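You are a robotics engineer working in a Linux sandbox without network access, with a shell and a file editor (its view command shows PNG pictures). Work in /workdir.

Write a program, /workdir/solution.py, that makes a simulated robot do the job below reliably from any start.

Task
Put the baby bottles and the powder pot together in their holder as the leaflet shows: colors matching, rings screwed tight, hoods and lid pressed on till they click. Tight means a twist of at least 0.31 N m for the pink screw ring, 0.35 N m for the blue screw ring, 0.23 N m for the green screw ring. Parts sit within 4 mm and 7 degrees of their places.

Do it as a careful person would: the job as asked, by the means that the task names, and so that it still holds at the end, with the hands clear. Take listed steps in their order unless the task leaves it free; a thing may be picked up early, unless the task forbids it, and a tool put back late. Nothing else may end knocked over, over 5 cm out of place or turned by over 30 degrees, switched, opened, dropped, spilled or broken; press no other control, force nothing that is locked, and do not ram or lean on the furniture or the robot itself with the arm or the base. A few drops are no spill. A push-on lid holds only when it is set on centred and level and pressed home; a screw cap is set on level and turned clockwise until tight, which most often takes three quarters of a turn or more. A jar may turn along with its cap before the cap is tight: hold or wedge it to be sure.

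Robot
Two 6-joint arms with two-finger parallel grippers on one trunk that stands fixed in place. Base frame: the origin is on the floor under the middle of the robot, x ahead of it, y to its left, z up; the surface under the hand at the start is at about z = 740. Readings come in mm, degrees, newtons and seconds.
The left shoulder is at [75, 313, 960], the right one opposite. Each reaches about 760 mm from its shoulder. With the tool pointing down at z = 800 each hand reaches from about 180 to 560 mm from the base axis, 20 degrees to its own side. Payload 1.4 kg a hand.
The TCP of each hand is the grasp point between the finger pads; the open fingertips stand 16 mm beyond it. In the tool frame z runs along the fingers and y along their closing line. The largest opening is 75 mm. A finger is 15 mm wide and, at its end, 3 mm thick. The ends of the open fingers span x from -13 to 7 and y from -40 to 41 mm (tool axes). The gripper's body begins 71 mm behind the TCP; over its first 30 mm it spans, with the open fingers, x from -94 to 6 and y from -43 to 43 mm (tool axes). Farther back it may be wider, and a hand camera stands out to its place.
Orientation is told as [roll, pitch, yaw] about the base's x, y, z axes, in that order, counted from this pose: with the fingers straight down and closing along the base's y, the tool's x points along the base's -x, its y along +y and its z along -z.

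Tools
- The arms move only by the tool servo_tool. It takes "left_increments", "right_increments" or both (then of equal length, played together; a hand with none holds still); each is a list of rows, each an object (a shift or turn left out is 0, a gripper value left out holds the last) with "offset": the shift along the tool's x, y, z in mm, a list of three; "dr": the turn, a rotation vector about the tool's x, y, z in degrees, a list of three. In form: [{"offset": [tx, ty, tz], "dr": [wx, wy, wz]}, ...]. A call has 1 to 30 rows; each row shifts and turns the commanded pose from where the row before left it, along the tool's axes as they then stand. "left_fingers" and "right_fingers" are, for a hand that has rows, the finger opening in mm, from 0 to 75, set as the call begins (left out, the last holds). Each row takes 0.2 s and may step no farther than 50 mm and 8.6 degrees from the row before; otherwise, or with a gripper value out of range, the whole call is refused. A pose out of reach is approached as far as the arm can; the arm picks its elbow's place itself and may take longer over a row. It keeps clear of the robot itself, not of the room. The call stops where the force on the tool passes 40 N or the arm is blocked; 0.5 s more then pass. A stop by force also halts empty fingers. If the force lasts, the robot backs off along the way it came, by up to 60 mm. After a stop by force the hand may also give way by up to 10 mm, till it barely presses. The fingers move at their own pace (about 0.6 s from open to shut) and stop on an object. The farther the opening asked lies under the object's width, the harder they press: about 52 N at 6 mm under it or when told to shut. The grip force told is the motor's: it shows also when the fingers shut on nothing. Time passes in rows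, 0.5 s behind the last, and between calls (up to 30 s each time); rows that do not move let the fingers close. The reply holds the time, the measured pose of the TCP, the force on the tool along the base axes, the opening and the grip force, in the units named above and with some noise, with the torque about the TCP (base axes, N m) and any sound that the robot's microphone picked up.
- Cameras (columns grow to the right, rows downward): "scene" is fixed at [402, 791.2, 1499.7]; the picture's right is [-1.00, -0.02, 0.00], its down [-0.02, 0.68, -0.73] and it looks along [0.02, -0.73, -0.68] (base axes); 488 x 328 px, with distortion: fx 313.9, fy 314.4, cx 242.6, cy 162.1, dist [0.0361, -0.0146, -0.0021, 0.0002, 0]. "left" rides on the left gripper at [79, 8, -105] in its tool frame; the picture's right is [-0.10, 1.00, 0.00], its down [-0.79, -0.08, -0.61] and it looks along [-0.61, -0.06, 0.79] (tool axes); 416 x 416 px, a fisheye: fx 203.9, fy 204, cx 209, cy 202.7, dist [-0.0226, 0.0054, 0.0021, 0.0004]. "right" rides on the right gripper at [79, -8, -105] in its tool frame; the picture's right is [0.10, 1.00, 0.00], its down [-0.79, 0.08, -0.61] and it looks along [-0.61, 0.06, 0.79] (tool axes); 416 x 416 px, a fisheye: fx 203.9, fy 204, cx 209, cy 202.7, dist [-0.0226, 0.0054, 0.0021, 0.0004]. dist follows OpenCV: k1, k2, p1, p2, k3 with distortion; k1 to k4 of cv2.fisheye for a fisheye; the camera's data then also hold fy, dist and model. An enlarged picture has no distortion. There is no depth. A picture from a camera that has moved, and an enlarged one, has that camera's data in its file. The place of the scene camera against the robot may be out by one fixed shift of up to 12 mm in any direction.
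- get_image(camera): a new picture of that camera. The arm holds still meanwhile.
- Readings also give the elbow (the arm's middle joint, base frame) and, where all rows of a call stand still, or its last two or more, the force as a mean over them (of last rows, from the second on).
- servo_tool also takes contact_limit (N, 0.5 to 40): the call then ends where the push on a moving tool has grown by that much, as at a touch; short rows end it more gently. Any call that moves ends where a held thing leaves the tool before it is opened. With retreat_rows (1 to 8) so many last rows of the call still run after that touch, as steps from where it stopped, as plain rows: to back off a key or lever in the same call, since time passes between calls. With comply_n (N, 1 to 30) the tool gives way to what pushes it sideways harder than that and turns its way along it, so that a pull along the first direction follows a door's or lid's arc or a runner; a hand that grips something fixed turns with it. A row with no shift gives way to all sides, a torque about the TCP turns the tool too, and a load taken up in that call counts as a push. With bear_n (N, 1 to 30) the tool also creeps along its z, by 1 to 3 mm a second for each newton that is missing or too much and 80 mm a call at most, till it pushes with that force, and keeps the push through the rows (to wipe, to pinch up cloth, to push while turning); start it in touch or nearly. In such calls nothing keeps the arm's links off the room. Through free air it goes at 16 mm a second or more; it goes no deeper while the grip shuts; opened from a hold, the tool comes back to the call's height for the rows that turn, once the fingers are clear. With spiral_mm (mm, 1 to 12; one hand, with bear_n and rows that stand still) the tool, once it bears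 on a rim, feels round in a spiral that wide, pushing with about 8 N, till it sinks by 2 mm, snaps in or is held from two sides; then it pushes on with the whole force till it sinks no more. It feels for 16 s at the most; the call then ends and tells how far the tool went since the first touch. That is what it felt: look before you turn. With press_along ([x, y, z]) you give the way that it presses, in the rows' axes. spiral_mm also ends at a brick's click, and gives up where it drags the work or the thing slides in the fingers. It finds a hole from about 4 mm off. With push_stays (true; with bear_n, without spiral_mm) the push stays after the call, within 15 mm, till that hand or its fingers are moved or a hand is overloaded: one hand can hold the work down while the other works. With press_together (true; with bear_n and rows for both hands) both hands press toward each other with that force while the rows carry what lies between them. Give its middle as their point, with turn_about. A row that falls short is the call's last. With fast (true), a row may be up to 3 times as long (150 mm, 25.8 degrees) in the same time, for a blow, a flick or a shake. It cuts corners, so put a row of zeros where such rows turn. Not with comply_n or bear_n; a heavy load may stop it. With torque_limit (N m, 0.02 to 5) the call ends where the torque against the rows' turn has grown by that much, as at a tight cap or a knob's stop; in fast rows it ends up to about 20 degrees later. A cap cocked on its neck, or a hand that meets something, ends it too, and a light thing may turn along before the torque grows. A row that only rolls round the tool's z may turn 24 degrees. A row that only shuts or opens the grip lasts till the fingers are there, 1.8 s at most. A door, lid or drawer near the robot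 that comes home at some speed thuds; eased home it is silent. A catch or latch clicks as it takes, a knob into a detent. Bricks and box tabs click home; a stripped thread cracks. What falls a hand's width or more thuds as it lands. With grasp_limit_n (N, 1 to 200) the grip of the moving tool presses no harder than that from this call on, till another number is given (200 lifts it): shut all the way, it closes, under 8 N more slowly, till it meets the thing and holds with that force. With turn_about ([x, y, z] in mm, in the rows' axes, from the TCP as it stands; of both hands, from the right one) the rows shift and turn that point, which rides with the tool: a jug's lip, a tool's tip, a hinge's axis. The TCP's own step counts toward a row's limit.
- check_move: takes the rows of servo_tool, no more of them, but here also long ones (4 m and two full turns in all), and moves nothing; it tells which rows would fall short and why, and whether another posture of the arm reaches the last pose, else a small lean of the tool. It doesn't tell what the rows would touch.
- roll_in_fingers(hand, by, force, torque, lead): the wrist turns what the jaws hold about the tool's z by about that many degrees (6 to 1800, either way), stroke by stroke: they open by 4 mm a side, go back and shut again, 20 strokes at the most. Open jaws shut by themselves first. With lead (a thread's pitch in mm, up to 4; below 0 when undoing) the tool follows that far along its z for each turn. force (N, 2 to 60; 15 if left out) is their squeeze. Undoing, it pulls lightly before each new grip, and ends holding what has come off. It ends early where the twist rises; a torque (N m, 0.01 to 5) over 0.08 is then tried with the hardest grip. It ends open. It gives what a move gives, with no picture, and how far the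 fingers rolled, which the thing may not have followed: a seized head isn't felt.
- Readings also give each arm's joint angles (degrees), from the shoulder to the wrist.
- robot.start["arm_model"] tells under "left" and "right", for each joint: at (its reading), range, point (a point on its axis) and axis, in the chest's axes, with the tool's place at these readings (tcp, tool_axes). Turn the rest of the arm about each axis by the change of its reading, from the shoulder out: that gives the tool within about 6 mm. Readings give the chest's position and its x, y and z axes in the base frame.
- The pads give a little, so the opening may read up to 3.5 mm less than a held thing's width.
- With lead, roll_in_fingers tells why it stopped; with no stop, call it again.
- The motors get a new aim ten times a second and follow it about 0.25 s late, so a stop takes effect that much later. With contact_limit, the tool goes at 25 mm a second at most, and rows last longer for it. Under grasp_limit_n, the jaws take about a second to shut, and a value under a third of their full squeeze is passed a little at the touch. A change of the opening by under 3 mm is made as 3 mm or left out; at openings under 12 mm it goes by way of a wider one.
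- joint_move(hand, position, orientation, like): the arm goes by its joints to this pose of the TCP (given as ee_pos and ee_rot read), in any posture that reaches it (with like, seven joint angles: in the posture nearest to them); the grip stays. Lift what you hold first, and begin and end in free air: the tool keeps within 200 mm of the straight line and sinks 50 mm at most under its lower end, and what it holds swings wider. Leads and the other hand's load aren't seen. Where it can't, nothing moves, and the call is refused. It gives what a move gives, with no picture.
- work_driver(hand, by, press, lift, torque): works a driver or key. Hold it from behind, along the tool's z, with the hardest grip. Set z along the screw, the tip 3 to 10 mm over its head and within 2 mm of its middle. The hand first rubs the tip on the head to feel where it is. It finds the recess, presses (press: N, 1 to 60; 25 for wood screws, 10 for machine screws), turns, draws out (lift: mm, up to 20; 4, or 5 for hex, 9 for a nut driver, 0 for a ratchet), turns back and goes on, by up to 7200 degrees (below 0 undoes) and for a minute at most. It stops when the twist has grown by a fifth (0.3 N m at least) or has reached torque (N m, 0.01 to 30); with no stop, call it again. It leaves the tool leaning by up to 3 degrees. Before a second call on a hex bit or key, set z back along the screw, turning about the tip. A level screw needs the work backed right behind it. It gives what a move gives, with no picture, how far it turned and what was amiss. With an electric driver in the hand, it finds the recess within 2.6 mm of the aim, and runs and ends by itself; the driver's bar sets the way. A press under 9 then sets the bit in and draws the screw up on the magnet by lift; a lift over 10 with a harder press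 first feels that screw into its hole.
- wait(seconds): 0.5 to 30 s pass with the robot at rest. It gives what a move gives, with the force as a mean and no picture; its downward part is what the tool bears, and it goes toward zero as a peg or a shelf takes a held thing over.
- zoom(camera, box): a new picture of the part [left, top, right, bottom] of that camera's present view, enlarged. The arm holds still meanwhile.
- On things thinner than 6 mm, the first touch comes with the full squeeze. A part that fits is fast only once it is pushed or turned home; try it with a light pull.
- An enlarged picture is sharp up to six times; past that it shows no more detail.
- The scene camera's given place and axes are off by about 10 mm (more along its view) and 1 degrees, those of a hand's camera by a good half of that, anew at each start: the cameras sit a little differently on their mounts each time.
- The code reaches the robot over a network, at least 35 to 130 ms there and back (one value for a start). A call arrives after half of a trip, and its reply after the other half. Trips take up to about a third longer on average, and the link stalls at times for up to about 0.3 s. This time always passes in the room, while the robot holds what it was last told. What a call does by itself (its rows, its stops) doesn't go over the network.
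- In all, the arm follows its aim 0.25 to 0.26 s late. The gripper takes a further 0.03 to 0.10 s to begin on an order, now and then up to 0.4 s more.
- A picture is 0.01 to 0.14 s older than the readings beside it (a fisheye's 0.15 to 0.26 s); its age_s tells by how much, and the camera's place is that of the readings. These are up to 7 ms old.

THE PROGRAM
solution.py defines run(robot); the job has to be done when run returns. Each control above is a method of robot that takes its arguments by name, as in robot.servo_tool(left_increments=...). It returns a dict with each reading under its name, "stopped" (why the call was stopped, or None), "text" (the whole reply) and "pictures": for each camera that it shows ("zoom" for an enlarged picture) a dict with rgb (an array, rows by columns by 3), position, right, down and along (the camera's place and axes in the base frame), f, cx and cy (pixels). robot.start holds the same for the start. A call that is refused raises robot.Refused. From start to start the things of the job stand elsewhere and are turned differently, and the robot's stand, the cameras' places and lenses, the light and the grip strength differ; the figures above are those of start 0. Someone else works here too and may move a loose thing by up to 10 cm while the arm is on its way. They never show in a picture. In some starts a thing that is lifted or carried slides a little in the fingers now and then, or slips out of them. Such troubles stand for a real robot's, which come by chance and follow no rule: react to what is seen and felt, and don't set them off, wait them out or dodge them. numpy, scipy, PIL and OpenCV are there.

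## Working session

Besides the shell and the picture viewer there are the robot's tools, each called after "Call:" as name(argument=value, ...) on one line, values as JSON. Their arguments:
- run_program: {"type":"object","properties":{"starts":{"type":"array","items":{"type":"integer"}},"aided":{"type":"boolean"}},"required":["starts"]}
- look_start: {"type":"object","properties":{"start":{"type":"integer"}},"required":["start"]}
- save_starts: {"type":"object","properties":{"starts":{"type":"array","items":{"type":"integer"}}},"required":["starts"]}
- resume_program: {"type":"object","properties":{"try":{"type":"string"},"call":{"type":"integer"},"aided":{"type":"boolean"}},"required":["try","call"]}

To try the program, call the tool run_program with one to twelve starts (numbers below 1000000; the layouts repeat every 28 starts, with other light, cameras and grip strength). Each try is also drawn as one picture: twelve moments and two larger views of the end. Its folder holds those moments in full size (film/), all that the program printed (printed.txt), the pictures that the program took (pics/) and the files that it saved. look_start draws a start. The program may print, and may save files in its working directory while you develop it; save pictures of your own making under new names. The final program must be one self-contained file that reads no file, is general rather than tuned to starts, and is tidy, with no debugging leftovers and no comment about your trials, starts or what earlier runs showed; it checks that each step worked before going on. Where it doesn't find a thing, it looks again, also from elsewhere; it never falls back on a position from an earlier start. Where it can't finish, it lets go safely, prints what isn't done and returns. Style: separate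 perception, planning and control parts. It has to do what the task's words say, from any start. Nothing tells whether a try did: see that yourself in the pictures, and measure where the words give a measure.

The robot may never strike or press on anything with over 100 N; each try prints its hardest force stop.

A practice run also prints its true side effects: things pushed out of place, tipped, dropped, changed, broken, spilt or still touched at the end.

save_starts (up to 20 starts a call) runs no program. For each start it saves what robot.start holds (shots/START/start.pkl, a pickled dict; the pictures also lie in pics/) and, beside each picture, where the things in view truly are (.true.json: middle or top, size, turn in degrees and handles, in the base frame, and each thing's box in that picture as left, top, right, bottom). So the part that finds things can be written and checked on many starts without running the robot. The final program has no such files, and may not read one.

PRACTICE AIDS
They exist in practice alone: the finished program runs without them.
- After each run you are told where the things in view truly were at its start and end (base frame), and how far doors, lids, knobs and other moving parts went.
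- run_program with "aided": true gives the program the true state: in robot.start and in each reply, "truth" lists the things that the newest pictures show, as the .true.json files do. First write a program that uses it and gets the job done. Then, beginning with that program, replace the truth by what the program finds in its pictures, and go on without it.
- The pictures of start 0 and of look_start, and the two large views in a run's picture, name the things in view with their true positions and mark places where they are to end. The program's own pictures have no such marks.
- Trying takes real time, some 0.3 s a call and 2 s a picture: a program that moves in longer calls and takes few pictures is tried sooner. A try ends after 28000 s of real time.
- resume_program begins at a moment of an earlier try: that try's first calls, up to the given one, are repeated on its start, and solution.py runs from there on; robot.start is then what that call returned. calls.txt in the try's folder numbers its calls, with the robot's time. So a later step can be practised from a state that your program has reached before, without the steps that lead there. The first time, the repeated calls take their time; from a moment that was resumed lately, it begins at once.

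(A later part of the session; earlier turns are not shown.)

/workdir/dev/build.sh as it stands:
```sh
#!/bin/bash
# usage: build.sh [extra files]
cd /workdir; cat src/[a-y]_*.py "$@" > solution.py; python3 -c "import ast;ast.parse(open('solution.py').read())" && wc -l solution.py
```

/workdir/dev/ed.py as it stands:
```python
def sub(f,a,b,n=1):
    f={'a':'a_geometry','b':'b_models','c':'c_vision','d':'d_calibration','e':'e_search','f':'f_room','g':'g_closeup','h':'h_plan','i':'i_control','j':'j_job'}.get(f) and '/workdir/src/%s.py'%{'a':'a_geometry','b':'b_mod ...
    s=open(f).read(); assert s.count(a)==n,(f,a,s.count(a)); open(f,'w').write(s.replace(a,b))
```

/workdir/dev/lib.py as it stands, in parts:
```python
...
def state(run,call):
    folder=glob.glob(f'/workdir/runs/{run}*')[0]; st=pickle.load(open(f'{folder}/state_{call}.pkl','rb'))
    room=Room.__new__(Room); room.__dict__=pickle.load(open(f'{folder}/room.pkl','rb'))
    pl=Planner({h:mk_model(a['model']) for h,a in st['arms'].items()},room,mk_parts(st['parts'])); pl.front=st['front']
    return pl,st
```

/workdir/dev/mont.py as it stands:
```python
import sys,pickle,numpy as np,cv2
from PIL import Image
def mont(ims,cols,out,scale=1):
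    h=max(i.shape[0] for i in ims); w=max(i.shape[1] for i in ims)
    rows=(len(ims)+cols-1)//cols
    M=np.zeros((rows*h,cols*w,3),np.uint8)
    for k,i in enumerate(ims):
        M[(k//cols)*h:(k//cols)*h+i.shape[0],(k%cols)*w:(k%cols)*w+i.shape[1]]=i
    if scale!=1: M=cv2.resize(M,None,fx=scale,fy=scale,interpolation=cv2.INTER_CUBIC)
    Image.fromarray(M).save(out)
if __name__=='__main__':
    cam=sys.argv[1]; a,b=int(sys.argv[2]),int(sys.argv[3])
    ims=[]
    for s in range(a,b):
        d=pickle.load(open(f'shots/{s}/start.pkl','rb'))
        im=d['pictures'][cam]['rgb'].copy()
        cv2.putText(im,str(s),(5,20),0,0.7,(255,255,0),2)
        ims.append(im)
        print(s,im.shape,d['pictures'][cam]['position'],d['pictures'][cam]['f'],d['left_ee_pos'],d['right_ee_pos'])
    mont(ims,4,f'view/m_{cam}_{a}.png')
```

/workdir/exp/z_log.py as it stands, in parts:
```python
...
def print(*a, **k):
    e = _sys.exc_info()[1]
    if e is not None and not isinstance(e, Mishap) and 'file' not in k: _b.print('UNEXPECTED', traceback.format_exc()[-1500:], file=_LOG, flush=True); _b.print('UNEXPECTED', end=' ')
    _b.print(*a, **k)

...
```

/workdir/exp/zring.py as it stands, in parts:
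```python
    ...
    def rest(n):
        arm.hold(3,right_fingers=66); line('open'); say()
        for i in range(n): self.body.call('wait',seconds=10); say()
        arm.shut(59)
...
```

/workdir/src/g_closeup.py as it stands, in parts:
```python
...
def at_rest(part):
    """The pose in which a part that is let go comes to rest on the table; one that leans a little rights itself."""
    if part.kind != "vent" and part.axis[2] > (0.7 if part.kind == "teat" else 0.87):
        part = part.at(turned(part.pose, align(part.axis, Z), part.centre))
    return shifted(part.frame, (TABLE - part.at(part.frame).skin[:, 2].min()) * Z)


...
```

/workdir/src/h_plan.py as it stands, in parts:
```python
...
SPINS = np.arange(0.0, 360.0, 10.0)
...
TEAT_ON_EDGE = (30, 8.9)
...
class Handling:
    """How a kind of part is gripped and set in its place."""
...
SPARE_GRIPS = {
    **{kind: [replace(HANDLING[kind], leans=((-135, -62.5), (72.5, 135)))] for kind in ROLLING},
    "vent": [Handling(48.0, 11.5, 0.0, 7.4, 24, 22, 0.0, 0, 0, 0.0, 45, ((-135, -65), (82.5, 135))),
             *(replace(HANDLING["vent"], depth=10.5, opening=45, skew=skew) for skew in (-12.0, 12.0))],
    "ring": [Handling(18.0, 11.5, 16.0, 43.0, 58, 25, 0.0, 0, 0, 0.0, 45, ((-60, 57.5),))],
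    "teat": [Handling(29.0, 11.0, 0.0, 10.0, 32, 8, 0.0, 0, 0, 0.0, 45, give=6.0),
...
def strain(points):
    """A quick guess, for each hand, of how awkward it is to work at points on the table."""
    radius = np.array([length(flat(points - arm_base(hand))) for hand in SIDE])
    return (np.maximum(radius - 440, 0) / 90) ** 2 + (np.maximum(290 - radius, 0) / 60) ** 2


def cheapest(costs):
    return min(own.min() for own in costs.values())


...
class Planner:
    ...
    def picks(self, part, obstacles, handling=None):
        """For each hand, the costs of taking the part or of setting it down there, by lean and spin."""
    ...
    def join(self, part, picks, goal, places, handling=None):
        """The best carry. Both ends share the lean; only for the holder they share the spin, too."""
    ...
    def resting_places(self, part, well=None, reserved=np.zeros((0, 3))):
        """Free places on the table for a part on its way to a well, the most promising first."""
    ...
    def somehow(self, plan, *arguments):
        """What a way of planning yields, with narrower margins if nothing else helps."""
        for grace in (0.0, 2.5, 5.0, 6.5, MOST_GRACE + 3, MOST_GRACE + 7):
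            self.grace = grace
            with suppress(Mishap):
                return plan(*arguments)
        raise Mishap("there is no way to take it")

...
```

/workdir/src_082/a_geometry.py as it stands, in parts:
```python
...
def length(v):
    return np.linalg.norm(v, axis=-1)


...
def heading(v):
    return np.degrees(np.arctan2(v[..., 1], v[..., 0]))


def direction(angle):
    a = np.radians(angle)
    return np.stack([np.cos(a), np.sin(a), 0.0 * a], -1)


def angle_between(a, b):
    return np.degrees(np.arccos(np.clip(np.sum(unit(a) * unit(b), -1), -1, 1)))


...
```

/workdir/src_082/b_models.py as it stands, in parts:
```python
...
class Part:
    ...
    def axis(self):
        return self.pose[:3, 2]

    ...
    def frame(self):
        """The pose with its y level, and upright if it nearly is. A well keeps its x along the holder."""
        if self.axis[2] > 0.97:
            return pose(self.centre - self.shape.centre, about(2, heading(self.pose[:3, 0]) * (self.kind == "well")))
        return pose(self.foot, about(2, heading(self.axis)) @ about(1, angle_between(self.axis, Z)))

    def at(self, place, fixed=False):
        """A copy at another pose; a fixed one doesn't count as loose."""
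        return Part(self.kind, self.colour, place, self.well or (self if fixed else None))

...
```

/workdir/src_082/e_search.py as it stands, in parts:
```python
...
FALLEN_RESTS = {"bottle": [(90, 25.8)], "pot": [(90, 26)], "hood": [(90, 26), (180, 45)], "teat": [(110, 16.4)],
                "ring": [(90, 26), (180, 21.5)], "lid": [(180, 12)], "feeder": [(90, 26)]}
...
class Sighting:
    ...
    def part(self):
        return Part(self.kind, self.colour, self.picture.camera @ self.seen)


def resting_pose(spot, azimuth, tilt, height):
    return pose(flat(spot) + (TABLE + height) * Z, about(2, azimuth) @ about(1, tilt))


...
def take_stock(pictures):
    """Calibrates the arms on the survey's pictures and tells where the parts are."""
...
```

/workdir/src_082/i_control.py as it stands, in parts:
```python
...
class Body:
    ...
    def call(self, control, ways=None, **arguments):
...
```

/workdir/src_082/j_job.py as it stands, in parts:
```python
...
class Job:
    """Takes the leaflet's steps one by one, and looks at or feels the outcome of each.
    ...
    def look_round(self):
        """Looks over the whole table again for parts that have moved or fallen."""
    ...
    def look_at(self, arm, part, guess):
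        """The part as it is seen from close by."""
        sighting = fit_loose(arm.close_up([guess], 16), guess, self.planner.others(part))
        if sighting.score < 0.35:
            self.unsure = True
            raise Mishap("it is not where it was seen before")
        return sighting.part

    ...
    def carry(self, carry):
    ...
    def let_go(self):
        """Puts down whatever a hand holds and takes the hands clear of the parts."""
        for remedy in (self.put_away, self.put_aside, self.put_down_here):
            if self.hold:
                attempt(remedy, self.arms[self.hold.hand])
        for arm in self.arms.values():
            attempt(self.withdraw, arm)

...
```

```bash
cd /workdir/dev && grep -n "state_" -B3 -A10 lib.py | head -40; head -8 lib.py
```

```text
77-    a=FakeArm(); a.model=mk_model(x['model']); a.q,a.slack,a.opening=x['q'],x['slack'],x['w']
78-    d=dict(x['data']); d['rgb']=cv2.imdecode(d['rgb'],1); return Picture(d,a),mk_parts(x['parts'])
79-def state(run,call):
80:    folder=glob.glob(f'/workdir/runs/{run}*')[0]; st=pickle.load(open(f'{folder}/state_{call}.pkl','rb'))
81-    room=Room.__new__(Room); room.__dict__=pickle.load(open(f'{folder}/room.pkl','rb'))
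82-    pl=Planner({h:mk_model(a['model']) for h,a in st['arms'].items()},room,mk_parts(st['parts'])); pl.front=st['front']
83-    return pl,st
import glob,pickle,sys,json,time,os
for f in sorted(glob.glob('/workdir/src/[a-y]_*.py')): exec(compile(open(f).read(),f,'exec'))
np.set_printoptions(precision=2,suppress=True,linewidth=200)
from mont import mont
from PIL import Image
campose=camera_pose
def truth_parts(T):
    out=[]
```

```bash
cd /workdir/dev && cat > u1.py <<'E'
from lib import *
np.set_printoptions(precision=0,suppress=True,linewidth=200)
pl,st=state('077_start125',472)
teat=[p for p in pl.parts if p.kind=='teat' and p.loose][0]
lean=lambda T:int(round(angle_between(T[:3,2],-Z)))
spots=[(488,-11),(300,-500),(580,-250),(450,-130),(260,-380),(640,-100)][int(sys.argv[1])::2]
for spot in spots:
  for az in range(-180,180,45):
    teat.pose=resting_pose(np.r_[spot,0.],az,111,16.4); t=time.process_time()
    try:
        c=pl.somehow(pl.next_carry,teat,1)
        print(spot,az,c.part.kind,c.hand,'w',c.handling.width,'L',c.lean,'pick',lean(c.part.frame@c.grasp),'end',lean(c.end),'tilt %.0f'%angle_between(c.goal.axis,Z),'az %.0f'%heading(c.goal.axis),c.goal.centre,'cost %.1f'%c.cost,'grace',pl.grace,'t %.0f'%(time.process_time()-t),flush=True)
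    except Mishap as m: print(spot,az,m,'t %.0f'%(time.process_time()-t),flush=True)
E
export OMP_NUM_THREADS=1; (timeout 280 python3 u1.py 0 > o1.txt 2>&1 &  timeout 280 python3 u1.py 1 > o2.txt 2>&1; wait); cat o1.txt o2.txt
```

```text
(488, -11) -180 teat right w 26.0 L -70.0 pick 42 end 40 tilt 30 az 100 [ 495. -218.  756.] cost 4.5 grace 5.0 t 80
(488, -11) -135 teat left w 26.0 L 120.0 pick 9 end 10 tilt 110 az -40 [450.  28. 754.] cost 16.3 grace 0.0 t 28
(488, -11) -90 hood right w 50.3 L -2.5 pick 2 end 2 tilt 0 az 0 [ 429. -500.  770.] cost 0.3 grace 0.0 t 19
(488, -11) -45 teat left w 26.0 L 125.0 pick 14 end 15 tilt 110 az -40 [450.  28. 754.] cost 15.4 grace 0.0 t 22
(488, -11) 0 teat left w 26.0 L 125.0 pick 14 end 15 tilt 110 az -40 [450.  28. 754.] cost 15.5 grace 0.0 t 22
(488, -11) 45 teat left w 26.0 L 110.0 pick 9 end 0 tilt 110 az 0 [472. 182. 754.] cost 15.4 grace 0.0 t 23
(488, -11) 90 teat left w 26.0 L 77.5 pick 33 end 48 tilt 30 az -80 [ 494. -166.  756.] cost 3.4 grace 0.0 t 14
(488, -11) 135 teat right w 26.0 L -67.5 pick 44 end 38 tilt 30 az 100 [ 495. -218.  756.] cost 3.8 grace 0.0 t 14
(580, -250) -180 teat right w 26.0 L -70.0 pick 41 end 40 tilt 30 az 100 [ 495. -196.  756.] cost 2.7 grace 0.0 t 18
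(580, -250) -135 teat right w 26.0 L -67.5 pick 44 end 38 tilt 30 az 120 [ 497. -151.  756.] cost 2.7 grace 0.0 t 18
(300, -500) -180 teat right w 26.0 L 110.0 pick 19 end 0 tilt 110 az -40 [ 340. -500.  754.] cost 17.9 grace 5.0 t 76
(300, -500) -135 teat right w 26.0 L 115.0 pick 4 end 5 tilt 110 az 0 [ 516. -302.  754.] cost 15.3 grace 0.0 t 19
(300, -500) -90 teat right w 26.0 L 82.5 pick 29 end 53 tilt 30 az -120 [ 453. -497.  756.] cost 3.0 grace 0.0 t 12
(300, -500) -45 teat right w 26.0 L 87.5 pick 24 end 58 tilt 30 az 60 [ 449. -503.  756.] cost 4.1 grace 0.0 t 13
(300, -500) 0 teat right w 26.0 L 87.5 pick 24 end 58 tilt 30 az 60 [ 449. -503.  756.] cost 4.2 grace 0.0 t 9
(300, -500) 45 teat right w 26.0 L 87.5 pick 24 end 58 tilt 30 az 60 [ 449. -503.  756.] cost 4.8 grace 0.0 t 11
(300, -500) 90 teat right w 26.0 L -65.0 pick 46 end 36 tilt 30 az 80 [ 450. -504.  756.] cost 2.7 grace 0.0 t 11
(300, -500) 135 teat right w 26.0 L -70.0 pick 42 end 40 tilt 30 az -80 [ 516. -232.  756.] cost 4.5 grace 5.0 t 63
(450, -130) -180 there is no way to take it t 17
(450, -130) -135 there is no way to take it t 16
(450, -130) -90 teat right w 26.0 L -70.0 pick 41 end 40 tilt 30 az 100 [ 495. -218.  756.] cost 2.9 grace 0.0 t 14
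```

```bash
cd /workdir/dev && cat > e95.py <<'E'
from ed import sub
sub('h','TEAT_ON_EDGE = (30, 8.9)','TEAT_ON_EDGE = (38, 10.9)')
sub('h','''                    carry.cost += min(self.join(rest, self.picks(rest, later), goal, seats).cost, 15.0)
''','''                    settled = rest.at(at_rest(rest)) if part.kind == "teat" else rest
                    carry.cost += min(self.join(settled, self.picks(settled, later), goal, seats).cost, 15.0)
''')
sub('h','''        ahead = [(azimuth, FALLEN_RESTS["teat"][0]) for azimuth in (-40, 0, 40)]
        return [(azimuth, TEAT_ON_EDGE) for azimuth in SPINS[::2]] + ahead
''','''        return [(azimuth, TEAT_ON_EDGE) for azimuth in SPINS[::3]] + [(0, FALLEN_RESTS["teat"][0])]
''')
E
PYTHONPATH=. python3 e95.py; cat > u1.py <<'E'
from lib import *
np.set_printoptions(precision=0,suppress=True,linewidth=200)
pl,st=state('077_start125',472)
teat=[p for p in pl.parts if p.kind=='teat' and p.loose][0]
lean=lambda T:int(round(angle_between(T[:3,2],-Z)))
spots=[(488,-11),(300,-500),(580,-250),(450,-130),(260,-380),(640,-100)][int(sys.argv[1])::2]
for spot in spots:
  for az in range(-180,180,60):
   teat.pose=resting_pose(np.r_[spot,0.],az,111,16.4)
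   for k in range(3):
    t=time.process_time()
    try:
        c=pl.somehow(pl.next_carry,teat,1)
        print('    '*k,spot,az,c.part.kind,c.hand,'w',c.handling.width,'L',c.lean,'pick',lean(c.part.frame@c.grasp),'end',lean(c.end),'tilt %.0f'%angle_between(c.goal.axis,Z),'az %.0f'%heading(c.goal.axis),c.goal.centre,'cost %.1f'%c.cost,'grace',pl.grace,'t %.0f'%(time.process_time()-t),flush=True)
        if c.part is not teat or c.goal.axis[2]>0.5: break
        teat.pose=c.goal.pose
    except Mishap as m: print(spot,az,m,'t %.0f'%(time.process_time()-t),flush=True); break
E
export OMP_NUM_THREADS=1; (timeout 240 python3 u1.py 0 > o1.txt 2>&1 &  timeout 240 python3 u1.py 1 > o2.txt 2>&1; wait); cat o1.txt o2.txt
```

```text
 (488, -11) -180 teat left w 26.0 L -70.0 pick 42 end 36 tilt 38 az -120 [ 518. -123.  757.] cost 2.8 grace 5.0 t 55
 (488, -11) -120 teat right w 26.0 L -70.0 pick 41 end 32 tilt 38 az 90 [ 495. -217.  757.] cost 3.0 grace 0.0 t 16
 (488, -11) -60 teat right w 26.0 L 95.0 pick 16 end 57 tilt 38 az 60 [ 493. -217.  757.] cost 5.1 grace 0.0 t 16
 (488, -11) 0 teat left w 26.0 L 125.0 pick 14 end 15 tilt 110 az 0 [406. 270. 754.] cost 15.5 grace 0.0 t 37
     (488, -11) 0 teat left w 26.0 L 87.5 pick 22 end 49 tilt 38 az 0 [404. 270. 757.] cost 4.3 grace 0.0 t 12
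 (488, -11) 60 teat left w 26.0 L 95.0 pick 16 end 57 tilt 38 az -90 [ 495. -167.  757.] cost 2.7 grace 0.0 t 17
 (488, -11) 120 teat left w 26.0 L -70.0 pick 41 end 32 tilt 38 az -120 [452.  31. 757.] cost 2.2 grace 0.0 t 21
 (580, -250) -180 teat right w 26.0 L -70.0 pick 41 end 33 tilt 38 az 120 [ 496. -195.  757.] cost 1.7 grace 0.0 t 17
 (580, -250) -120 teat right w 26.0 L -70.0 pick 41 end 33 tilt 38 az 120 [ 496. -195.  757.] cost 1.8 grace 0.0 t 15
 (300, -500) -180 teat right w 26.0 L 110.0 pick 19 end 0 tilt 110 az 0 [ 450. -346.  754.] cost 18.0 grace 5.0 t 155
     (300, -500) -180 teat right w 26.0 L 112.5 pick 2 end 2 tilt 110 az 0 [ 406. -368.  754.] cost 15.0 grace 0.0 t 45
         (300, -500) -180 teat right w 26.0 L 95.0 pick 15 end 57 tilt 38 az -30 [ 448. -498.  757.] cost 1.9 grace 0.0 t 15
 (300, -500) -120 teat right w 26.0 L 87.5 pick 24 end 49 tilt 38 az -30 [ 448. -498.  757.] cost 1.7 grace 0.0 t 15
```

```bash
cd /workdir/dev && cat > e96.py <<'E'
from ed import sub
sub('h','''             Handling(13.0, 10.0, 5.0, 26.0, 48, 8, 0.0, 0, 0, 0.0, 45, ((-70, -57.5), (72.5, 125)),
                      least=21.0, give=10.0)],
''','''             replace(RIGHTING, leans=(*RIGHTING.leans, (105, 125)))],
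''')
sub('h','''# Grips that only serve to bring''','''# The grip with which a teat that lies on its side is stood up.
RIGHTING = Handling(13.0, 10.0, 5.0, 26.0, 48, 8, 0.0, 0, 0, 0.0, 45, ((-70, -60), (72.5, 90)), least=21.0, give=10.0)
# Grips that only serve to bring''')
sub('h','''                    settled = rest.at(at_rest(rest)) if part.kind == "teat" else rest
                    carry.cost += min(self.join(settled, self.picks(settled, later), goal, seats).cost, 15.0)
''','''                    carry.cost += min(self.onward(rest, later, goal, seats), 15.0)
''')
sub('h','''    def hop(self, part, reserved''','''    def onward(self, rest, obstacles, goal, seats):
        """About what it costs to bring a part from a resting place to its goal."""
        if rest.kind == "teat":
            rest = rest.at(at_rest(rest))
            if rest.axis[2] < 0:
                return 10 + cheapest(self.picks(rest, obstacles, RIGHTING))
        return self.join(rest, self.picks(rest, obstacles), goal, seats).cost

    def hop(self, part, reserved''')
E
PYTHONPATH=. python3 e96.py; cd ..; cat > exp/z_fall.py <<'E'

def run(robot):
    job = Job(robot); _S['job'] = job; job.take_stock(); pl = job.planner
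    rng = np.random.default_rng(int(abs(robot.start['left_ee_pos'][0] * 10)))
    tip = SPARE_GRIPS['teat'][0]
    def truth(arm):
        T = job.body.call('get_image', camera=arm.hand).get('truth') or []
        return [(t['centre'], t['tilt']) for t in T if 'teat' in t['name']]
    for teat in sorted((p for p in job.parts if p.kind == 'teat'), key=lambda p: strain(p.centre).min())[:2]:
        others = pl.others(teat); picks = pl.picks(teat, others, tip); carry = None
        spots = [w[0].foot for w in itertools.islice(pl.resting_places(teat), 30)]
        for az in rng.permutation(np.arange(-180, 180, 30)):
            for spot in rng.permutation(spots)[:12]:
                rest = teat.at(resting_pose(spot - 12 * direction(az), az, 75, 24))
                c = pl.join(teat, picks, rest, pl.picks(rest, others, tip), tip)
                if c.cost < 7: carry = c; break
            if carry: break
        if not carry: print('no topple'); continue
        try: job.carry(carry); print('toppled', az, spot.round())
        except Mishap as m: print('topple', m); job.let_go()
    job.unsure = True
    for _ in range(7):
        carry = None; pl.grace = 0
        for arm in job.arms.values(): arm.command = None
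        try:
            if job.unsure: job.look_round()
            lying = [p for p in job.parts if p.kind == 'teat' and p.axis[2] < 0.5]
            if not lying: break
            carry = pl.somehow(pl.next_carry, lying[0], 1)
            job.carry(carry); arm = job.arms[carry.hand]
            print(carry.part.kind, 'L', carry.lean, 'to tilt %.0f' % angle_between(carry.goal.axis, Z), 'true tilt', min(truth(arm) + [([0, 0, 0], '?')], key=lambda t: length(t[0] - carry.goal.centre))[1])
            seen = job.look_at(arm, carry.part, carry.part)
        except Mishap as m:
            print('teat', carry and carry.lean, m); pl.failed += [carry] if carry else []; job.let_go()
E
dev/build.sh exp/z_log.py exp/z_fall.py
```

```text
3155 solution.py
```

Call:
run_program(starts=[22,18,20,23,5], aided=true)

```text
start 22: the program ran to its end; ended at 165 s after 101 calls; force stops 0; side effects: none; picture: runs/083_start22/film.png
truly, at the start (base frame, mm): bottle holder middle [484.0, -130.0, 757.0], turned -90.0 degrees; pink baby bottle middle [371.0, 84.0, 796.0], turned 84.0 degrees; vent tube middle [516.0, -335.0, 755.0], turned 148.0 degrees; rubber teat middle [475.0, -582.0, 758.0], turned -109.0 degrees; blue baby bottle middle [587.0, -181.0, 796.0], turned 116.0 degrees; vent tube middle [462.0, -481.0, 752.0], turned -137.0 degrees; rubber teat middle [328.0, -417.0, 758.0], turned -46.0 degrees; green baby bottle middle [440.0, 159.0, 796.0], turned 165.0 degrees; vent tube middle [614.0, -403.0, 752.0], turned 139.0 degrees; rubber teat middle [308.0, -167.0, 758.0], turned 30.0 degrees; milk powder pot middle [587.0, -81.0, 770.0], turned 123.0 degrees; pink screw ring middle [386.0, -73.0, 751.0], turned -59.0 degrees; pink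 bottle hood middle [318.0, 356.0, 762.0], turned -135.0 degrees; blue screw ring middle [338.0, -289.0, 751.0], turned -172.0 degrees; blue bottle hood middle [752.0, 145.0, 762.0], turned 129.0 degrees; green screw ring middle [427.0, -349.0, 751.0], turned 117.0 degrees
truly, at the end (base frame, mm): bottle holder middle [484.0, -130.0, 757.0], turned -90.0 degrees; pink baby bottle middle [371.0, 84.0, 796.0], turned 84.0 degrees; vent tube middle [516.0, -335.0, 755.0], turned 148.0 degrees; rubber teat middle [475.0, -582.0, 758.0], turned -109.0 degrees; blue baby bottle middle [587.0, -181.0, 796.0], turned 116.0 degrees; vent tube middle [462.0, -481.0, 752.0], turned -137.0 degrees; rubber teat middle [316.0, -393.0, 751.0], turned 60.0 degrees; green baby bottle middle [440.0, 159.0, 796.0], turned 165.0 degrees; vent tube middle [614.0, -403.0, 752.0], turned 139.0 degrees; rubber teat middle [337.0, -517.0, 751.0], turned 124.0 degrees; milk powder pot middle [587.0, -81.0, 770.0], turned 123.0 degrees; pink screw ring middle [386.0, -73.0, 751.0], turned -59.0 degrees; pink bottle hood middle [318.0, 356.0, 762.0], turned -135.0 degrees; blue screw ring middle [284.0, -325.0, 751.0], turned -172.0 degrees; blue bottle hood middle [752.0, 145.0, 762.0], turned 129.0 degrees; green screw ring middle [427.0, -349.0, 751.0], turned 117.0 degrees
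toppled -60 [ 309. -368.  740.]
toppled -150 [ 375. -500.  740.]

start 18: the program ran to its end; ended at 271 s after 138 calls; force stops 0; side effects: none; picture: runs/083_start18/film.png
truly, at the start (base frame, mm): bottle holder middle [428.0, -118.0, 757.0], turned 8.0 degrees; pink baby bottle middle [399.0, 111.0, 796.0], turned 159.0 degrees; vent tube middle [353.0, -484.0, 752.0], turned -4.0 degrees; rubber teat middle [433.0, -307.0, 758.0], turned -104.0 degrees; blue baby bottle middle [491.0, 44.0, 796.0], turned -148.0 degrees; vent tube middle [563.0, -485.0, 752.0], turned 11.0 degrees; rubber teat middle [556.0, -297.0, 758.0], turned 130.0 degrees; green baby bottle middle [324.0, -4.0, 796.0], turned 74.0 degrees; vent tube middle [446.0, -249.0, 752.0], turned -172.0 degrees; rubber teat middle [274.0, -512.0, 758.0], turned -54.0 degrees; milk powder pot middle [598.0, 13.0, 770.0], turned 17.0 degrees; pink screw ring middle [382.0, -379.0, 751.0], turned -154.0 degrees; pink bottle hood middle [409.0, 313.0, 762.0], turned -139.0 degrees; blue screw ring middle [292.0, -405.0, 751.0], turned -1.0 degrees; blue bottle hood middle [560.0, 237.0, 762.0], turned -72.0 degrees; green screw ring middle [293.0, -253.0, 751.0], turned -151.0 degrees
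truly, at the end (base frame, mm): bottle holder middle [428.0, -118.0, 757.0], turned 8.0 degrees; pink baby bottle middle [399.0, 111.0, 796.0], turned 159.0 degrees; rubber teat middle [427.0, -292.0, 751.0], turned 155.0 degrees; blue baby bottle middle [491.0, 44.0, 796.0], turned -148.0 degrees; vent tube middle [563.0, -485.0, 752.0], turned 11.0 degrees; rubber teat middle [556.0, -297.0, 758.0], turned 130.0 degrees; green baby bottle middle [324.0, -4.0, 796.0], turned 74.0 degrees; vent tube middle [447.0, -249.0, 752.0], turned -170.0 degrees; rubber teat middle [497.0, -334.0, 751.0], turned -167.0 degrees; milk powder pot middle [598.0, 13.0, 770.0], turned 17.0 degrees; pink screw ring middle [382.0, -379.0, 751.0], turned -154.0 degrees; pink bottle hood middle [409.0, 313.0, 762.0], turned -139.0 degrees; blue screw ring middle [292.0, -405.0, 751.0], turned -1.0 degrees; blue bottle hood middle [560.0, 237.0, 762.0], turned -72.0 degrees; green screw ring middle [293.0, -253.0, 751.0], turned -151.0 degrees; green bottle hood middle [317.0, 100.0, 762.0], turned 6.0 degrees
toppled -30 [ 294. -324.  740.]
toppled -150 [ 492. -346.  740.]
teat L 72.5 to tilt 38 true tilt 112
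teat L 90.0 to tilt 38 true tilt 112

start 20: the program ran to its end; ended at 171 s after 102 calls; force stops 0; side effects: none; picture: runs/083_start20/film.png
truly, at the start (base frame, mm): bottle holder middle [393.0, -203.0, 757.0], turned -89.0 degrees; pink baby bottle middle [376.0, 174.0, 796.0], turned -142.0 degrees; vent tube middle [565.0, -282.0, 752.0], turned -114.0 degrees; rubber teat middle [244.0, -109.0, 758.0], turned 109.0 degrees; blue baby bottle middle [345.0, 16.0, 796.0], turned -98.0 degrees; vent tube middle [441.0, -524.0, 756.0], turned -123.0 degrees; rubber teat middle [389.0, -434.0, 758.0], turned 12.0 degrees; green baby bottle middle [290.0, 112.0, 796.0], turned -101.0 degrees; vent tube middle [564.0, -497.0, 752.0], turned -172.0 degrees; rubber teat middle [321.0, -574.0, 758.0], turned -122.0 degrees; milk powder pot middle [515.0, -174.0, 770.0], turned 19.0 degrees; pink screw ring middle [595.0, -593.0, 751.0], turned 151.0 degrees; pink bottle hood middle [523.0, 172.0, 762.0], turned -131.0 degrees; blue screw ring middle [308.0, -444.0, 751.0], turned 37.0 degrees; blue bottle hood middle [266.0, 12.0, 762.0], turned -115.0 degrees; green screw ring middle [272.0, -333.0, 751.0], turned 86.0 degrees
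truly, at the end (base frame, mm): bottle holder middle [393.0, -203.0, 757.0], turned -89.0 degrees; pink baby bottle middle [376.0, 174.0, 796.0], turned -142.0 degrees; vent tube middle [565.0, -282.0, 752.0], turned -114.0 degrees; rubber teat middle [244.0, -109.0, 758.0], turned 109.0 degrees; blue baby bottle middle [345.0, 16.0, 796.0], turned -98.0 degrees; vent tube middle [442.0, -522.0, 756.0], turned -122.0 degrees; rubber teat middle [363.0, -473.0, 751.0], turned -63.0 degrees; green baby bottle middle [290.0, 112.0, 796.0], turned -101.0 degrees; vent tube middle [564.0, -497.0, 752.0], turned -172.0 degrees; rubber teat middle [317.0, -116.0, 751.0], turned 140.0 degrees; milk powder pot middle [515.0, -174.0, 770.0], turned 19.0 degrees; pink screw ring middle [595.0, -593.0, 751.0], turned 151.0 degrees; pink bottle hood middle [523.0, 172.0, 762.0], turned -131.0 degrees; blue screw ring middle [308.0, -444.0, 751.0], turned 37.0 degrees; blue bottle hood middle [266.0, 12.0, 762.0], turned -115.0 degrees; green screw ring middle [272.0, -333.0, 751.0], turned 86.0 degrees
toppled 90 [ 355. -500.  740.]
toppled 0 [ 289. -148.  740.]

start 23: the program ran to its end; ended at 177 s after 103 calls; force stops 0; side effects: none; picture: runs/083_start23/film.png
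truly, at the start (base frame, mm): bottle holder middle [485.0, -55.0, 757.0], turned -92.0 degrees; pink baby bottle middle [321.0, 38.0, 796.0], turned 5.0 degrees; vent tube middle [325.0, -73.0, 752.0], turned -119.0 degrees; rubber teat middle [382.0, -80.0, 758.0], turned -13.0 degrees; blue baby bottle middle [550.0, 411.0, 796.0], turned -53.0 degrees; vent tube middle [622.0, -250.0, 800.0], turned -128.0 degrees; rubber teat middle [300.0, -130.0, 758.0], turned 126.0 degrees; green baby bottle middle [599.0, 293.0, 796.0], turned -6.0 degrees; vent tube middle [681.0, -328.0, 752.0], turned -145.0 degrees; rubber teat middle [327.0, -415.0, 758.0], turned 86.0 degrees; milk powder pot middle [495.0, 231.0, 770.0], turned 68.0 degrees; pink screw ring middle [424.0, -275.0, 751.0], turned -72.0 degrees; pink bottle hood middle [342.0, 383.0, 762.0], turned -126.0 degrees; blue screw ring middle [297.0, -284.0, 751.0], turned 90.0 degrees; blue bottle hood middle [363.0, 239.0, 762.0], turned -87.0 degrees; green screw ring middle [587.0, -156.0, 751.0], turned -77.0 degrees
truly, at the end (base frame, mm): bottle holder middle [485.0, -55.0, 757.0], turned -92.0 degrees; pink baby bottle middle [321.0, 38.0, 796.0], turned 5.0 degrees; vent tube middle [325.0, -74.0, 752.0], turned -120.0 degrees; rubber teat middle [401.0, -430.0, 751.0], turned 109.0 degrees; blue baby bottle middle [550.0, 411.0, 796.0], turned -53.0 degrees; vent tube middle [622.0, -250.0, 800.0], turned -128.0 degrees; rubber teat middle [394.0, 61.0, 758.0], turned 55.0 degrees; green baby bottle middle [599.0, 293.0, 796.0], turned -6.0 degrees; vent tube middle [681.0, -328.0, 752.0], turned -145.0 degrees; rubber teat middle [327.0, -415.0, 758.0], turned 86.0 degrees; milk powder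 pot middle [495.0, 231.0, 770.0], turned 68.0 degrees; pink screw ring middle [424.0, -275.0, 751.0], turned -72.0 degrees; pink bottle hood middle [342.0, 383.0, 762.0], turned -126.0 degrees; blue screw ring middle [297.0, -284.0, 751.0], turned 90.0 degrees; blue bottle hood middle [363.0, 239.0, 762.0], turned -87.0 degrees; green screw ring middle [587.0, -156.0, 751.0], turned -77.0 degrees
toppled 150 [381.  72. 740.]
toppled -150 [ 447. -434.  740.]

start 5: the program ran to its end; ended at 184 s after 106 calls; force stops 0; side effects: none; picture: runs/083_start5/film.png
truly, at the start (base frame, mm): bottle holder middle [511.0, -120.0, 757.0], turned -177.0 degrees; pink baby bottle middle [519.0, 4.0, 796.0], turned -1.0 degrees; vent tube middle [349.0, -209.0, 752.0], turned 58.0 degrees; rubber teat middle [479.0, -347.0, 758.0], turned 172.0 degrees; blue baby bottle middle [520.0, 93.0, 796.0], turned -89.0 degrees; vent tube middle [549.0, -396.0, 752.0], turned -171.0 degrees; rubber teat middle [465.0, -479.0, 758.0], turned 12.0 degrees; green baby bottle middle [422.0, 8.0, 796.0], turned -7.0 degrees; vent tube middle [711.0, -237.0, 752.0], turned -124.0 degrees; rubber teat middle [388.0, -321.0, 758.0], turned -6.0 degrees; milk powder pot middle [593.0, 40.0, 770.0], turned -103.0 degrees; pink screw ring middle [564.0, -301.0, 751.0], turned 175.0 degrees; pink bottle hood middle [381.0, 130.0, 762.0], turned -149.0 degrees; blue screw ring middle [539.0, -490.0, 751.0], turned -24.0 degrees; blue bottle hood middle [580.0, 188.0, 762.0], turned -68.0 degrees; green screw ring middle [516.0, -226.0, 751.0], turned -85.0 degrees
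truly, at the end (base frame, mm): bottle holder middle [511.0, -120.0, 757.0], turned -177.0 degrees; pink baby bottle middle [519.0, 4.0, 796.0], turned -1.0 degrees; vent tube middle [349.0, -209.0, 752.0], turned 58.0 degrees; rubber teat middle [460.0, -361.0, 751.0], turned 51.0 degrees; blue baby bottle middle [520.0, 93.0, 796.0], turned -89.0 degrees; vent tube middle [549.0, -396.0, 752.0], turned -171.0 degrees; rubber teat middle [465.0, -479.0, 758.0], turned 12.0 degrees; green baby bottle middle [422.0, 8.0, 796.0], turned -7.0 degrees; vent tube middle [711.0, -237.0, 752.0], turned -124.0 degrees; rubber teat middle [417.0, 168.0, 751.0], turned -26.0 degrees; milk powder pot middle [593.0, 40.0, 770.0], turned -103.0 degrees; pink screw ring middle [564.0, -301.0, 751.0], turned 175.0 degrees; pink bottle hood middle [381.0, 130.0, 762.0], turned -149.0 degrees; blue screw ring middle [539.0, -490.0, 751.0], turned -24.0 degrees; blue bottle hood middle [580.0, 188.0, 762.0], turned -68.0 degrees; green screw ring middle [516.0, -226.0, 751.0], turned -85.0 degrees
toppled 0 [368. 204. 740.]
toppled -30 [ 390. -302.  740.]
```

```bash
cd /workdir; grep -n "look_round" -A60 runs/083_start18/log.txt | cut -c1-230; cat dev/lk.py; sed -n 66,78p dev/lib.py
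```

```text
30: 129.5 #71  look_round
31- 173.8 #104    ~ review pic45 moved ['amber teat [  6. -11.  -0.]']
32- 173.8 #104    ~ review pic49 moved ['amber teat [-4. 10. -0.]']
33- 173.8 #104  take R Carry(right amber teat@[ 297.  -329.   759.1]/73 SPARE lean -1 -> rest [ 379. -280.  757.] lean 35 cost 0.6)
34- 210.9 #108    ~ judge pic51 Sight 0.39 amber teat@[ 293.3 -329.8  756. ]/73 d[-3.6 -0.8 -3.1] [rubber teat [310.0, -336.0, 751.0] yaw -123.0 tilt 112 z[725.0, 776.0]]
35- 210.9 #108    ~ judge pic51 Sight 0.39 amber teat@[ 293.7 -330.1  754.8]/73 d[ 0.4 -0.3 -1.2] [rubber teat [310.0, -336.0, 751.0] yaw -123.0 tilt 112 z[725.0, 776.0]]
36- 210.9 #108    ~ judge pic51 Sight 0.37 amber teat@[ 293.5 -335.6  751.1]/78 d[  3.8  -7.7 -14.8] [rubber teat [310.0, -336.0, 751.0] yaw -123.0 tilt 112 z[725.0, 776.0]]
37- 210.9 #108    ~ judge pic51 Sight 0.37 amber teat@[ 284.8 -325.2  786.4]/75 d[-1.3  0.8 10.7] [rubber teat [310.0, -336.0, 751.0] yaw -123.0 tilt 112 z[725.0, 776.0]]
38- 210.9 #108    ~ judge pic51 Sight 0.38 amber teat@[ 301.8 -327.7  731.6]/68 d[  4.8   4.  -14.4] [rubber teat [310.0, -336.0, 751.0] yaw -123.0 tilt 112 z[725.0, 776.0]]
39- 216.0 #110    centre [ 0.3 -1.1  1.5] -> [ 0.3 -1.1  1.5] 0
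40- 216.0 #110    DESC [-0.3  1.1 -1.5] q3 134 droop [ 0.3 -0.2  0.1 -0.3 -0.1  0.4] calls 2 grace 0.0
41- 219.0 #111    . r 6 grasp_limit_n=8 right_fingers=21.0 T[ 296.3 -330.8  763.5] yaw -30 lean -1 F [-0.2, -0.27, 0.41] M [0.01, -0.02, 0.01] w 28.9 gf 6.2   
42- 220.6 #112    take -> True 
43- 220.6 #112  relay R amber teat@[ 378.7 -280.   757.2]/38
44- 223.6 #114    look_at_held R
45- 223.6 #115      ~ fit_tilted pic53 amber teat@[ 368.7 -279.7  806.9]/37 d[-9.2  0.2  5.8] score 0.45 [rubber teat [397.0, -277.0, 806.0] yaw -89.0 tilt 77 z[783.0, 830.0]]
46- 223.6 #115      ~ fit_tilted pic53 amber teat@[ 364.7 -279.7  807.5]/34 d[-13.3   0.1   6.4] score 0.39 [rubber teat [397.0, -277.0, 806.0] yaw -89.0 tilt 77 z[783.0, 830.0]]
47- 223.6 #115      ~ fit_tilted pic53 amber teat@[ 376.1 -280.2  796.1]/30 d[-2.2 -0.3 -4.4] score 0.34 [rubber teat [397.0, -277.0, 806.0] yaw -89.0 tilt 77 z[783.0, 830.0]]
48- 223.6 #115      ~ fit_tilted pic53 amber teat@[ 381.  -279.3  805.1]/55 d[3.3 0.5 3.5] score 0.47 [rubber teat [397.0, -277.0, 806.0] yaw -89.0 tilt 77 z[783.0, 830.0]]
49- 223.6 #115      ~ fit_tilted pic53 amber teat@[ 371.2 -279.8  806.8]/12 d[-7.5  0.1  6.7] score 0.41 [rubber teat [397.0, -277.0, 806.0] yaw -89.0 tilt 77 z[783.0, 830.0]]
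50- 223.6 #115      ~ fit_tilted pic53 amber teat@[ 386.8 -280.9  805.7]/74 d[ 9.2 -1.1  3.3] score 0.63 [rubber teat [397.0, -277.0, 806.0] yaw -89.0 tilt 77 z[783.0, 830.0]]
51- 223.6 #115      look_at_held -> None inside [14.8  0.   0.1] axis [-95.   1. -31.]
52- 229.7 #121  ~ judge pic54 Sight 0.13 amber teat@[ 393.2 -290.4  750.3]/0 d[ 14.7 -12.1   2.3] [rubber teat [427.0, -292.0, 751.0] yaw 155.0 tilt 112 z[721.0, 781.0]]
53- 229.7 #121  ~ judge pic54 Sight 0.21 amber teat@[ 393.9 -294.4  754.3]/0 d[ 0.7 -4.   3.9] [rubber teat [427.0, -292.0, 751.0] yaw 155.0 tilt 112 z[721.0, 781.0]]
54- 229.7 #121  ~ judge pic54 Sight 0.20 amber teat@[ 388.  -293.4  757.1]/0 d[ 1.5 -2.8  0.6] [rubber teat [427.0, -292.0, 751.0] yaw 155.0 tilt 112 z[721.0, 781.0]]
55- 229.7 #121  ~ judge pic54 Sight 0.58 amber teat@[ 398.  -300.6  767.5]/0 d[18.1 -9.9  4.7] [rubber teat [427.0, -292.0, 751.0] yaw 155.0 tilt 112 z[721.0, 781.0]]
56- 229.7 #121  ~ judge pic54 Sight 0.19 amber teat@[ 402.9 -291.6  745.5]/0 d[ 3.1 -1.4  1.4] [rubber teat [427.0, -292.0, 751.0] yaw 155.0 tilt 112 z[721.0, 781.0]]
57- 229.7 #121  take R Carry(right amber teat@[ 487.3 -379.2  754.8]/108 SPARE lean -18 -> rest [ 489. -346.  757.] lean 52 cost 3.6)
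58- 248.8 #125    ~ judge pic56 Sight 0.45 amber teat@[ 487.5 -373.4  755.6]/114 d[0.2 5.8 0.8] [rubber teat [484.0, -368.0, 751.0] yaw -102.0 tilt 112 z[721.0, 780.0]]
59- 248.8 #125    ~ judge pic56 Sight 0.40 amber teat@[ 486.9 -373.5  757.7]/115 d[-0.6 -0.2  2.1] [rubber teat [484.0, -368.0, 751.0] yaw -102.0 tilt 112 z[721.0, 780.0]]
60- 248.8 #125    ~ judge pic56 Sight 0.38 amber teat@[ 485.9 -374.5  761.5]/115 d[ 0.2  0.1 -4.8] [rubber teat [484.0, -368.0, 751.0] yaw -102.0 tilt 112 z[721.0, 780.0]]
61- 248.8 #125    ~ judge pic56 Sight 0.39 amber teat@[ 485.7 -374.8  762.9]/115 d[  1.7   1.  -14.3] [rubber teat [484.0, -368.0, 751.0] yaw -102.0 tilt 112 z[721.0, 780.0]]
62- 248.8 #125    ~ judge pic56 Sight 0.48 amber teat@[ 489.8 -369.7  745.3]/117 d[0.6 2.4 0.6] [rubber teat [484.0, -368.0, 751.0] yaw -102.0 tilt 112 z[721.0, 780.0]]
63- 254.0 #127    centre [-1.4  1.  -1.8] -> [-1.4  1.  -1.8] 0
64- 254.0 #127    DESC [ 1.4 -1.   1.8] q3 83 droop [ 0.1  0.2 -0.6  0.1  0.2  0.2] calls 2 grace 0.0
65- 257.5 #128    . r 6 grasp_limit_n=8 right_fingers=21.0 T[ 493.4 -365.8  763.8] yaw 65 lean -24 F [-0.87, -0.28, 0.65] M [0.02, -0.05, 0.03] w 27.0 gf 7.0   
66- 259.1 #129    take -> True 
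67- 259.1 #129  relay R amber teat@[ 488.7 -346.   757.2]/38
68- 264.4 #131    ~ review pic57 moved ['cream pot [ 7. 19.  0.]']
69- 264.4 #131    look_at_held R
70- 264.4 #132      ~ fit_tilted pic58 amber teat@[ 489.4 -340.9  801.1]/38 d[-4.8  4.1 -3.7] score 0.28 [rubber teat [497.0, -333.0, 797.0] yaw -149.0 tilt 136 z[767.0, 827.0]]
71- 264.4 #132      ~ fit_tilted pic58 amber teat@[ 492.5 -344.2  797.2]/33 d[-1.6  0.8 -7.6] score 0.33 [rubber teat [497.0, -333.0, 797.0] yaw -149.0 tilt 136 z[767.0, 827.0]]
72- 264.4 #132      ~ fit_tilted pic58 amber teat@[ 493.1 -343.9  797. ]/23 d[-2.3  1.1 -7.7] score 0.34 [rubber teat [497.0, -333.0, 797.0] yaw -149.0 tilt 136 z[767.0, 827.0]]
73- 264.4 #132      ~ fit_tilted pic58 amber teat@[ 468.  -340.4  801.5]/50 d[-25.    4.5  -3.6] score 0.24 [rubber teat [497.0, -333.0, 797.0] yaw -149.0 tilt 136 z[767.0, 827.0]]
74- 264.4 #132      ~ fit_tilted pic58 amber teat@[ 473.1 -342.9  797.9]/16 d[-23.7   2.1  -7. ] score 0.30 [rubber teat [497.0, -333.0, 797.0] yaw -149.0 tilt 136 z[767.0, 827.0]]
75- 264.4 #132      ~ fit_tilted pic58 amber teat@[ 456.5 -339.7  803.3]/64 d[-35.2   5.3  -2.5] score 0.00 [rubber teat [497.0, -333.0, 797.0] yaw -149.0 tilt 136 z[767.0, 827.0]]
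76- 264.4 #132      look_at_held -> None inside [13.1 -0.  10.7] axis [-100.    1.   -0.]
77- 270.4 #138  ~ judge pic59 Sight 0.44 amber teat@[ 510.7 -342.4  747.2]/0 d[19.8  1.8 -0.8] [rubber teat [497.0, -334.0, 751.0] yaw -167.0 tilt 112 z[722.0, 779.0]]
78- 270.4 #138  ~ judge pic59 Sight 0.46 amber teat@[ 513.6 -341.7  748.1]/0 d[2.9 0.6 0.9] [rubber teat [497.0, -334.0, 751.0] yaw -167.0 tilt 112 z[722.0, 779.0]]
79- 270.4 #138  ~ judge pic59 Sight 0.48 amber teat@[ 502.4 -342.4  749.9]/0 d[-0.7  0.1 -1.8] [rubber teat [497.0, -334.0, 751.0] yaw -167.0 tilt 112 z[722.0, 779.0]]
80- 270.4 #138  ~ judge pic59 Sight 0.40 amber teat@[ 492.8 -342.2  752.9]/0 d[-2.7  0.4 -3.3] [rubber teat [497.0, -334.0, 751.0] yaw -167.0 tilt 112 z[722.0, 779.0]]
81- 270.4 #138  ~ judge pic59 Sight 0.46 amber teat@[ 518.4 -342.3  745. ]/0 d[ 0.1 -0.   2.3] [rubber teat [497.0, -334.0, 751.0] yaw -167.0 tilt 112 z[722.0, 779.0]]
import sys; sys.path.insert(0,'/workdir/dev')
from lib import *
# usage: lk.py run n n n ...   (raw pictures with the model's parts drawn in; suffix r = raw only)
L=looks(sys.argv[1]); ims=[]
for a in sys.argv[2:]:
    n=int(a.rstrip('r')); x=[l for l in L if l['n']==n][0]; pic,P=revive(x)
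    k=480/pic.rgb.shape[1]
    im=draw(pic,[] if a.endswith('r') else [p for p in P if length(p.centre-pic.eye)<420],k=k,others=P)
    cv2.putText(im,a,(4,14),0,0.5,(255,255,0)); ims.append(im[:480,:480])
while len(ims)%3 and len(ims)>3: ims.append(0*ims[0])
rows=[np.hstack(ims[i:i+3]) for i in range(0,len(ims),3)]
Image.fromarray(np.vstack(rows)).save('/workdir/view/a.png')
    f=open((glob.glob(f"/workdir/runs/{run}/looks.pkl")+glob.glob(f"/workdir/runs/{run}*/looks.pkl"))[0],'rb'); out=[]
    while True:
        try: out.append(pickle.load(f))
        except EOFError: return out
def mk_model(d):
    m=ArmModel.__new__(ArmModel); m.__dict__.update(d); return m
def mk_parts(L):
    P=[Part(*p[:3]) for p in L]
    for p,l in zip(P,L): p.well=None if l[3] is None else P[l[3]]
    return P
def revive(x):
    a=FakeArm(); a.model=mk_model(x['model']); a.q,a.slack,a.opening=x['q'],x['slack'],x['w']
    d=dict(x['data']); d['rgb']=cv2.imdecode(d['rgb'],1); return Picture(d,a),mk_parts(x['parts'])
```

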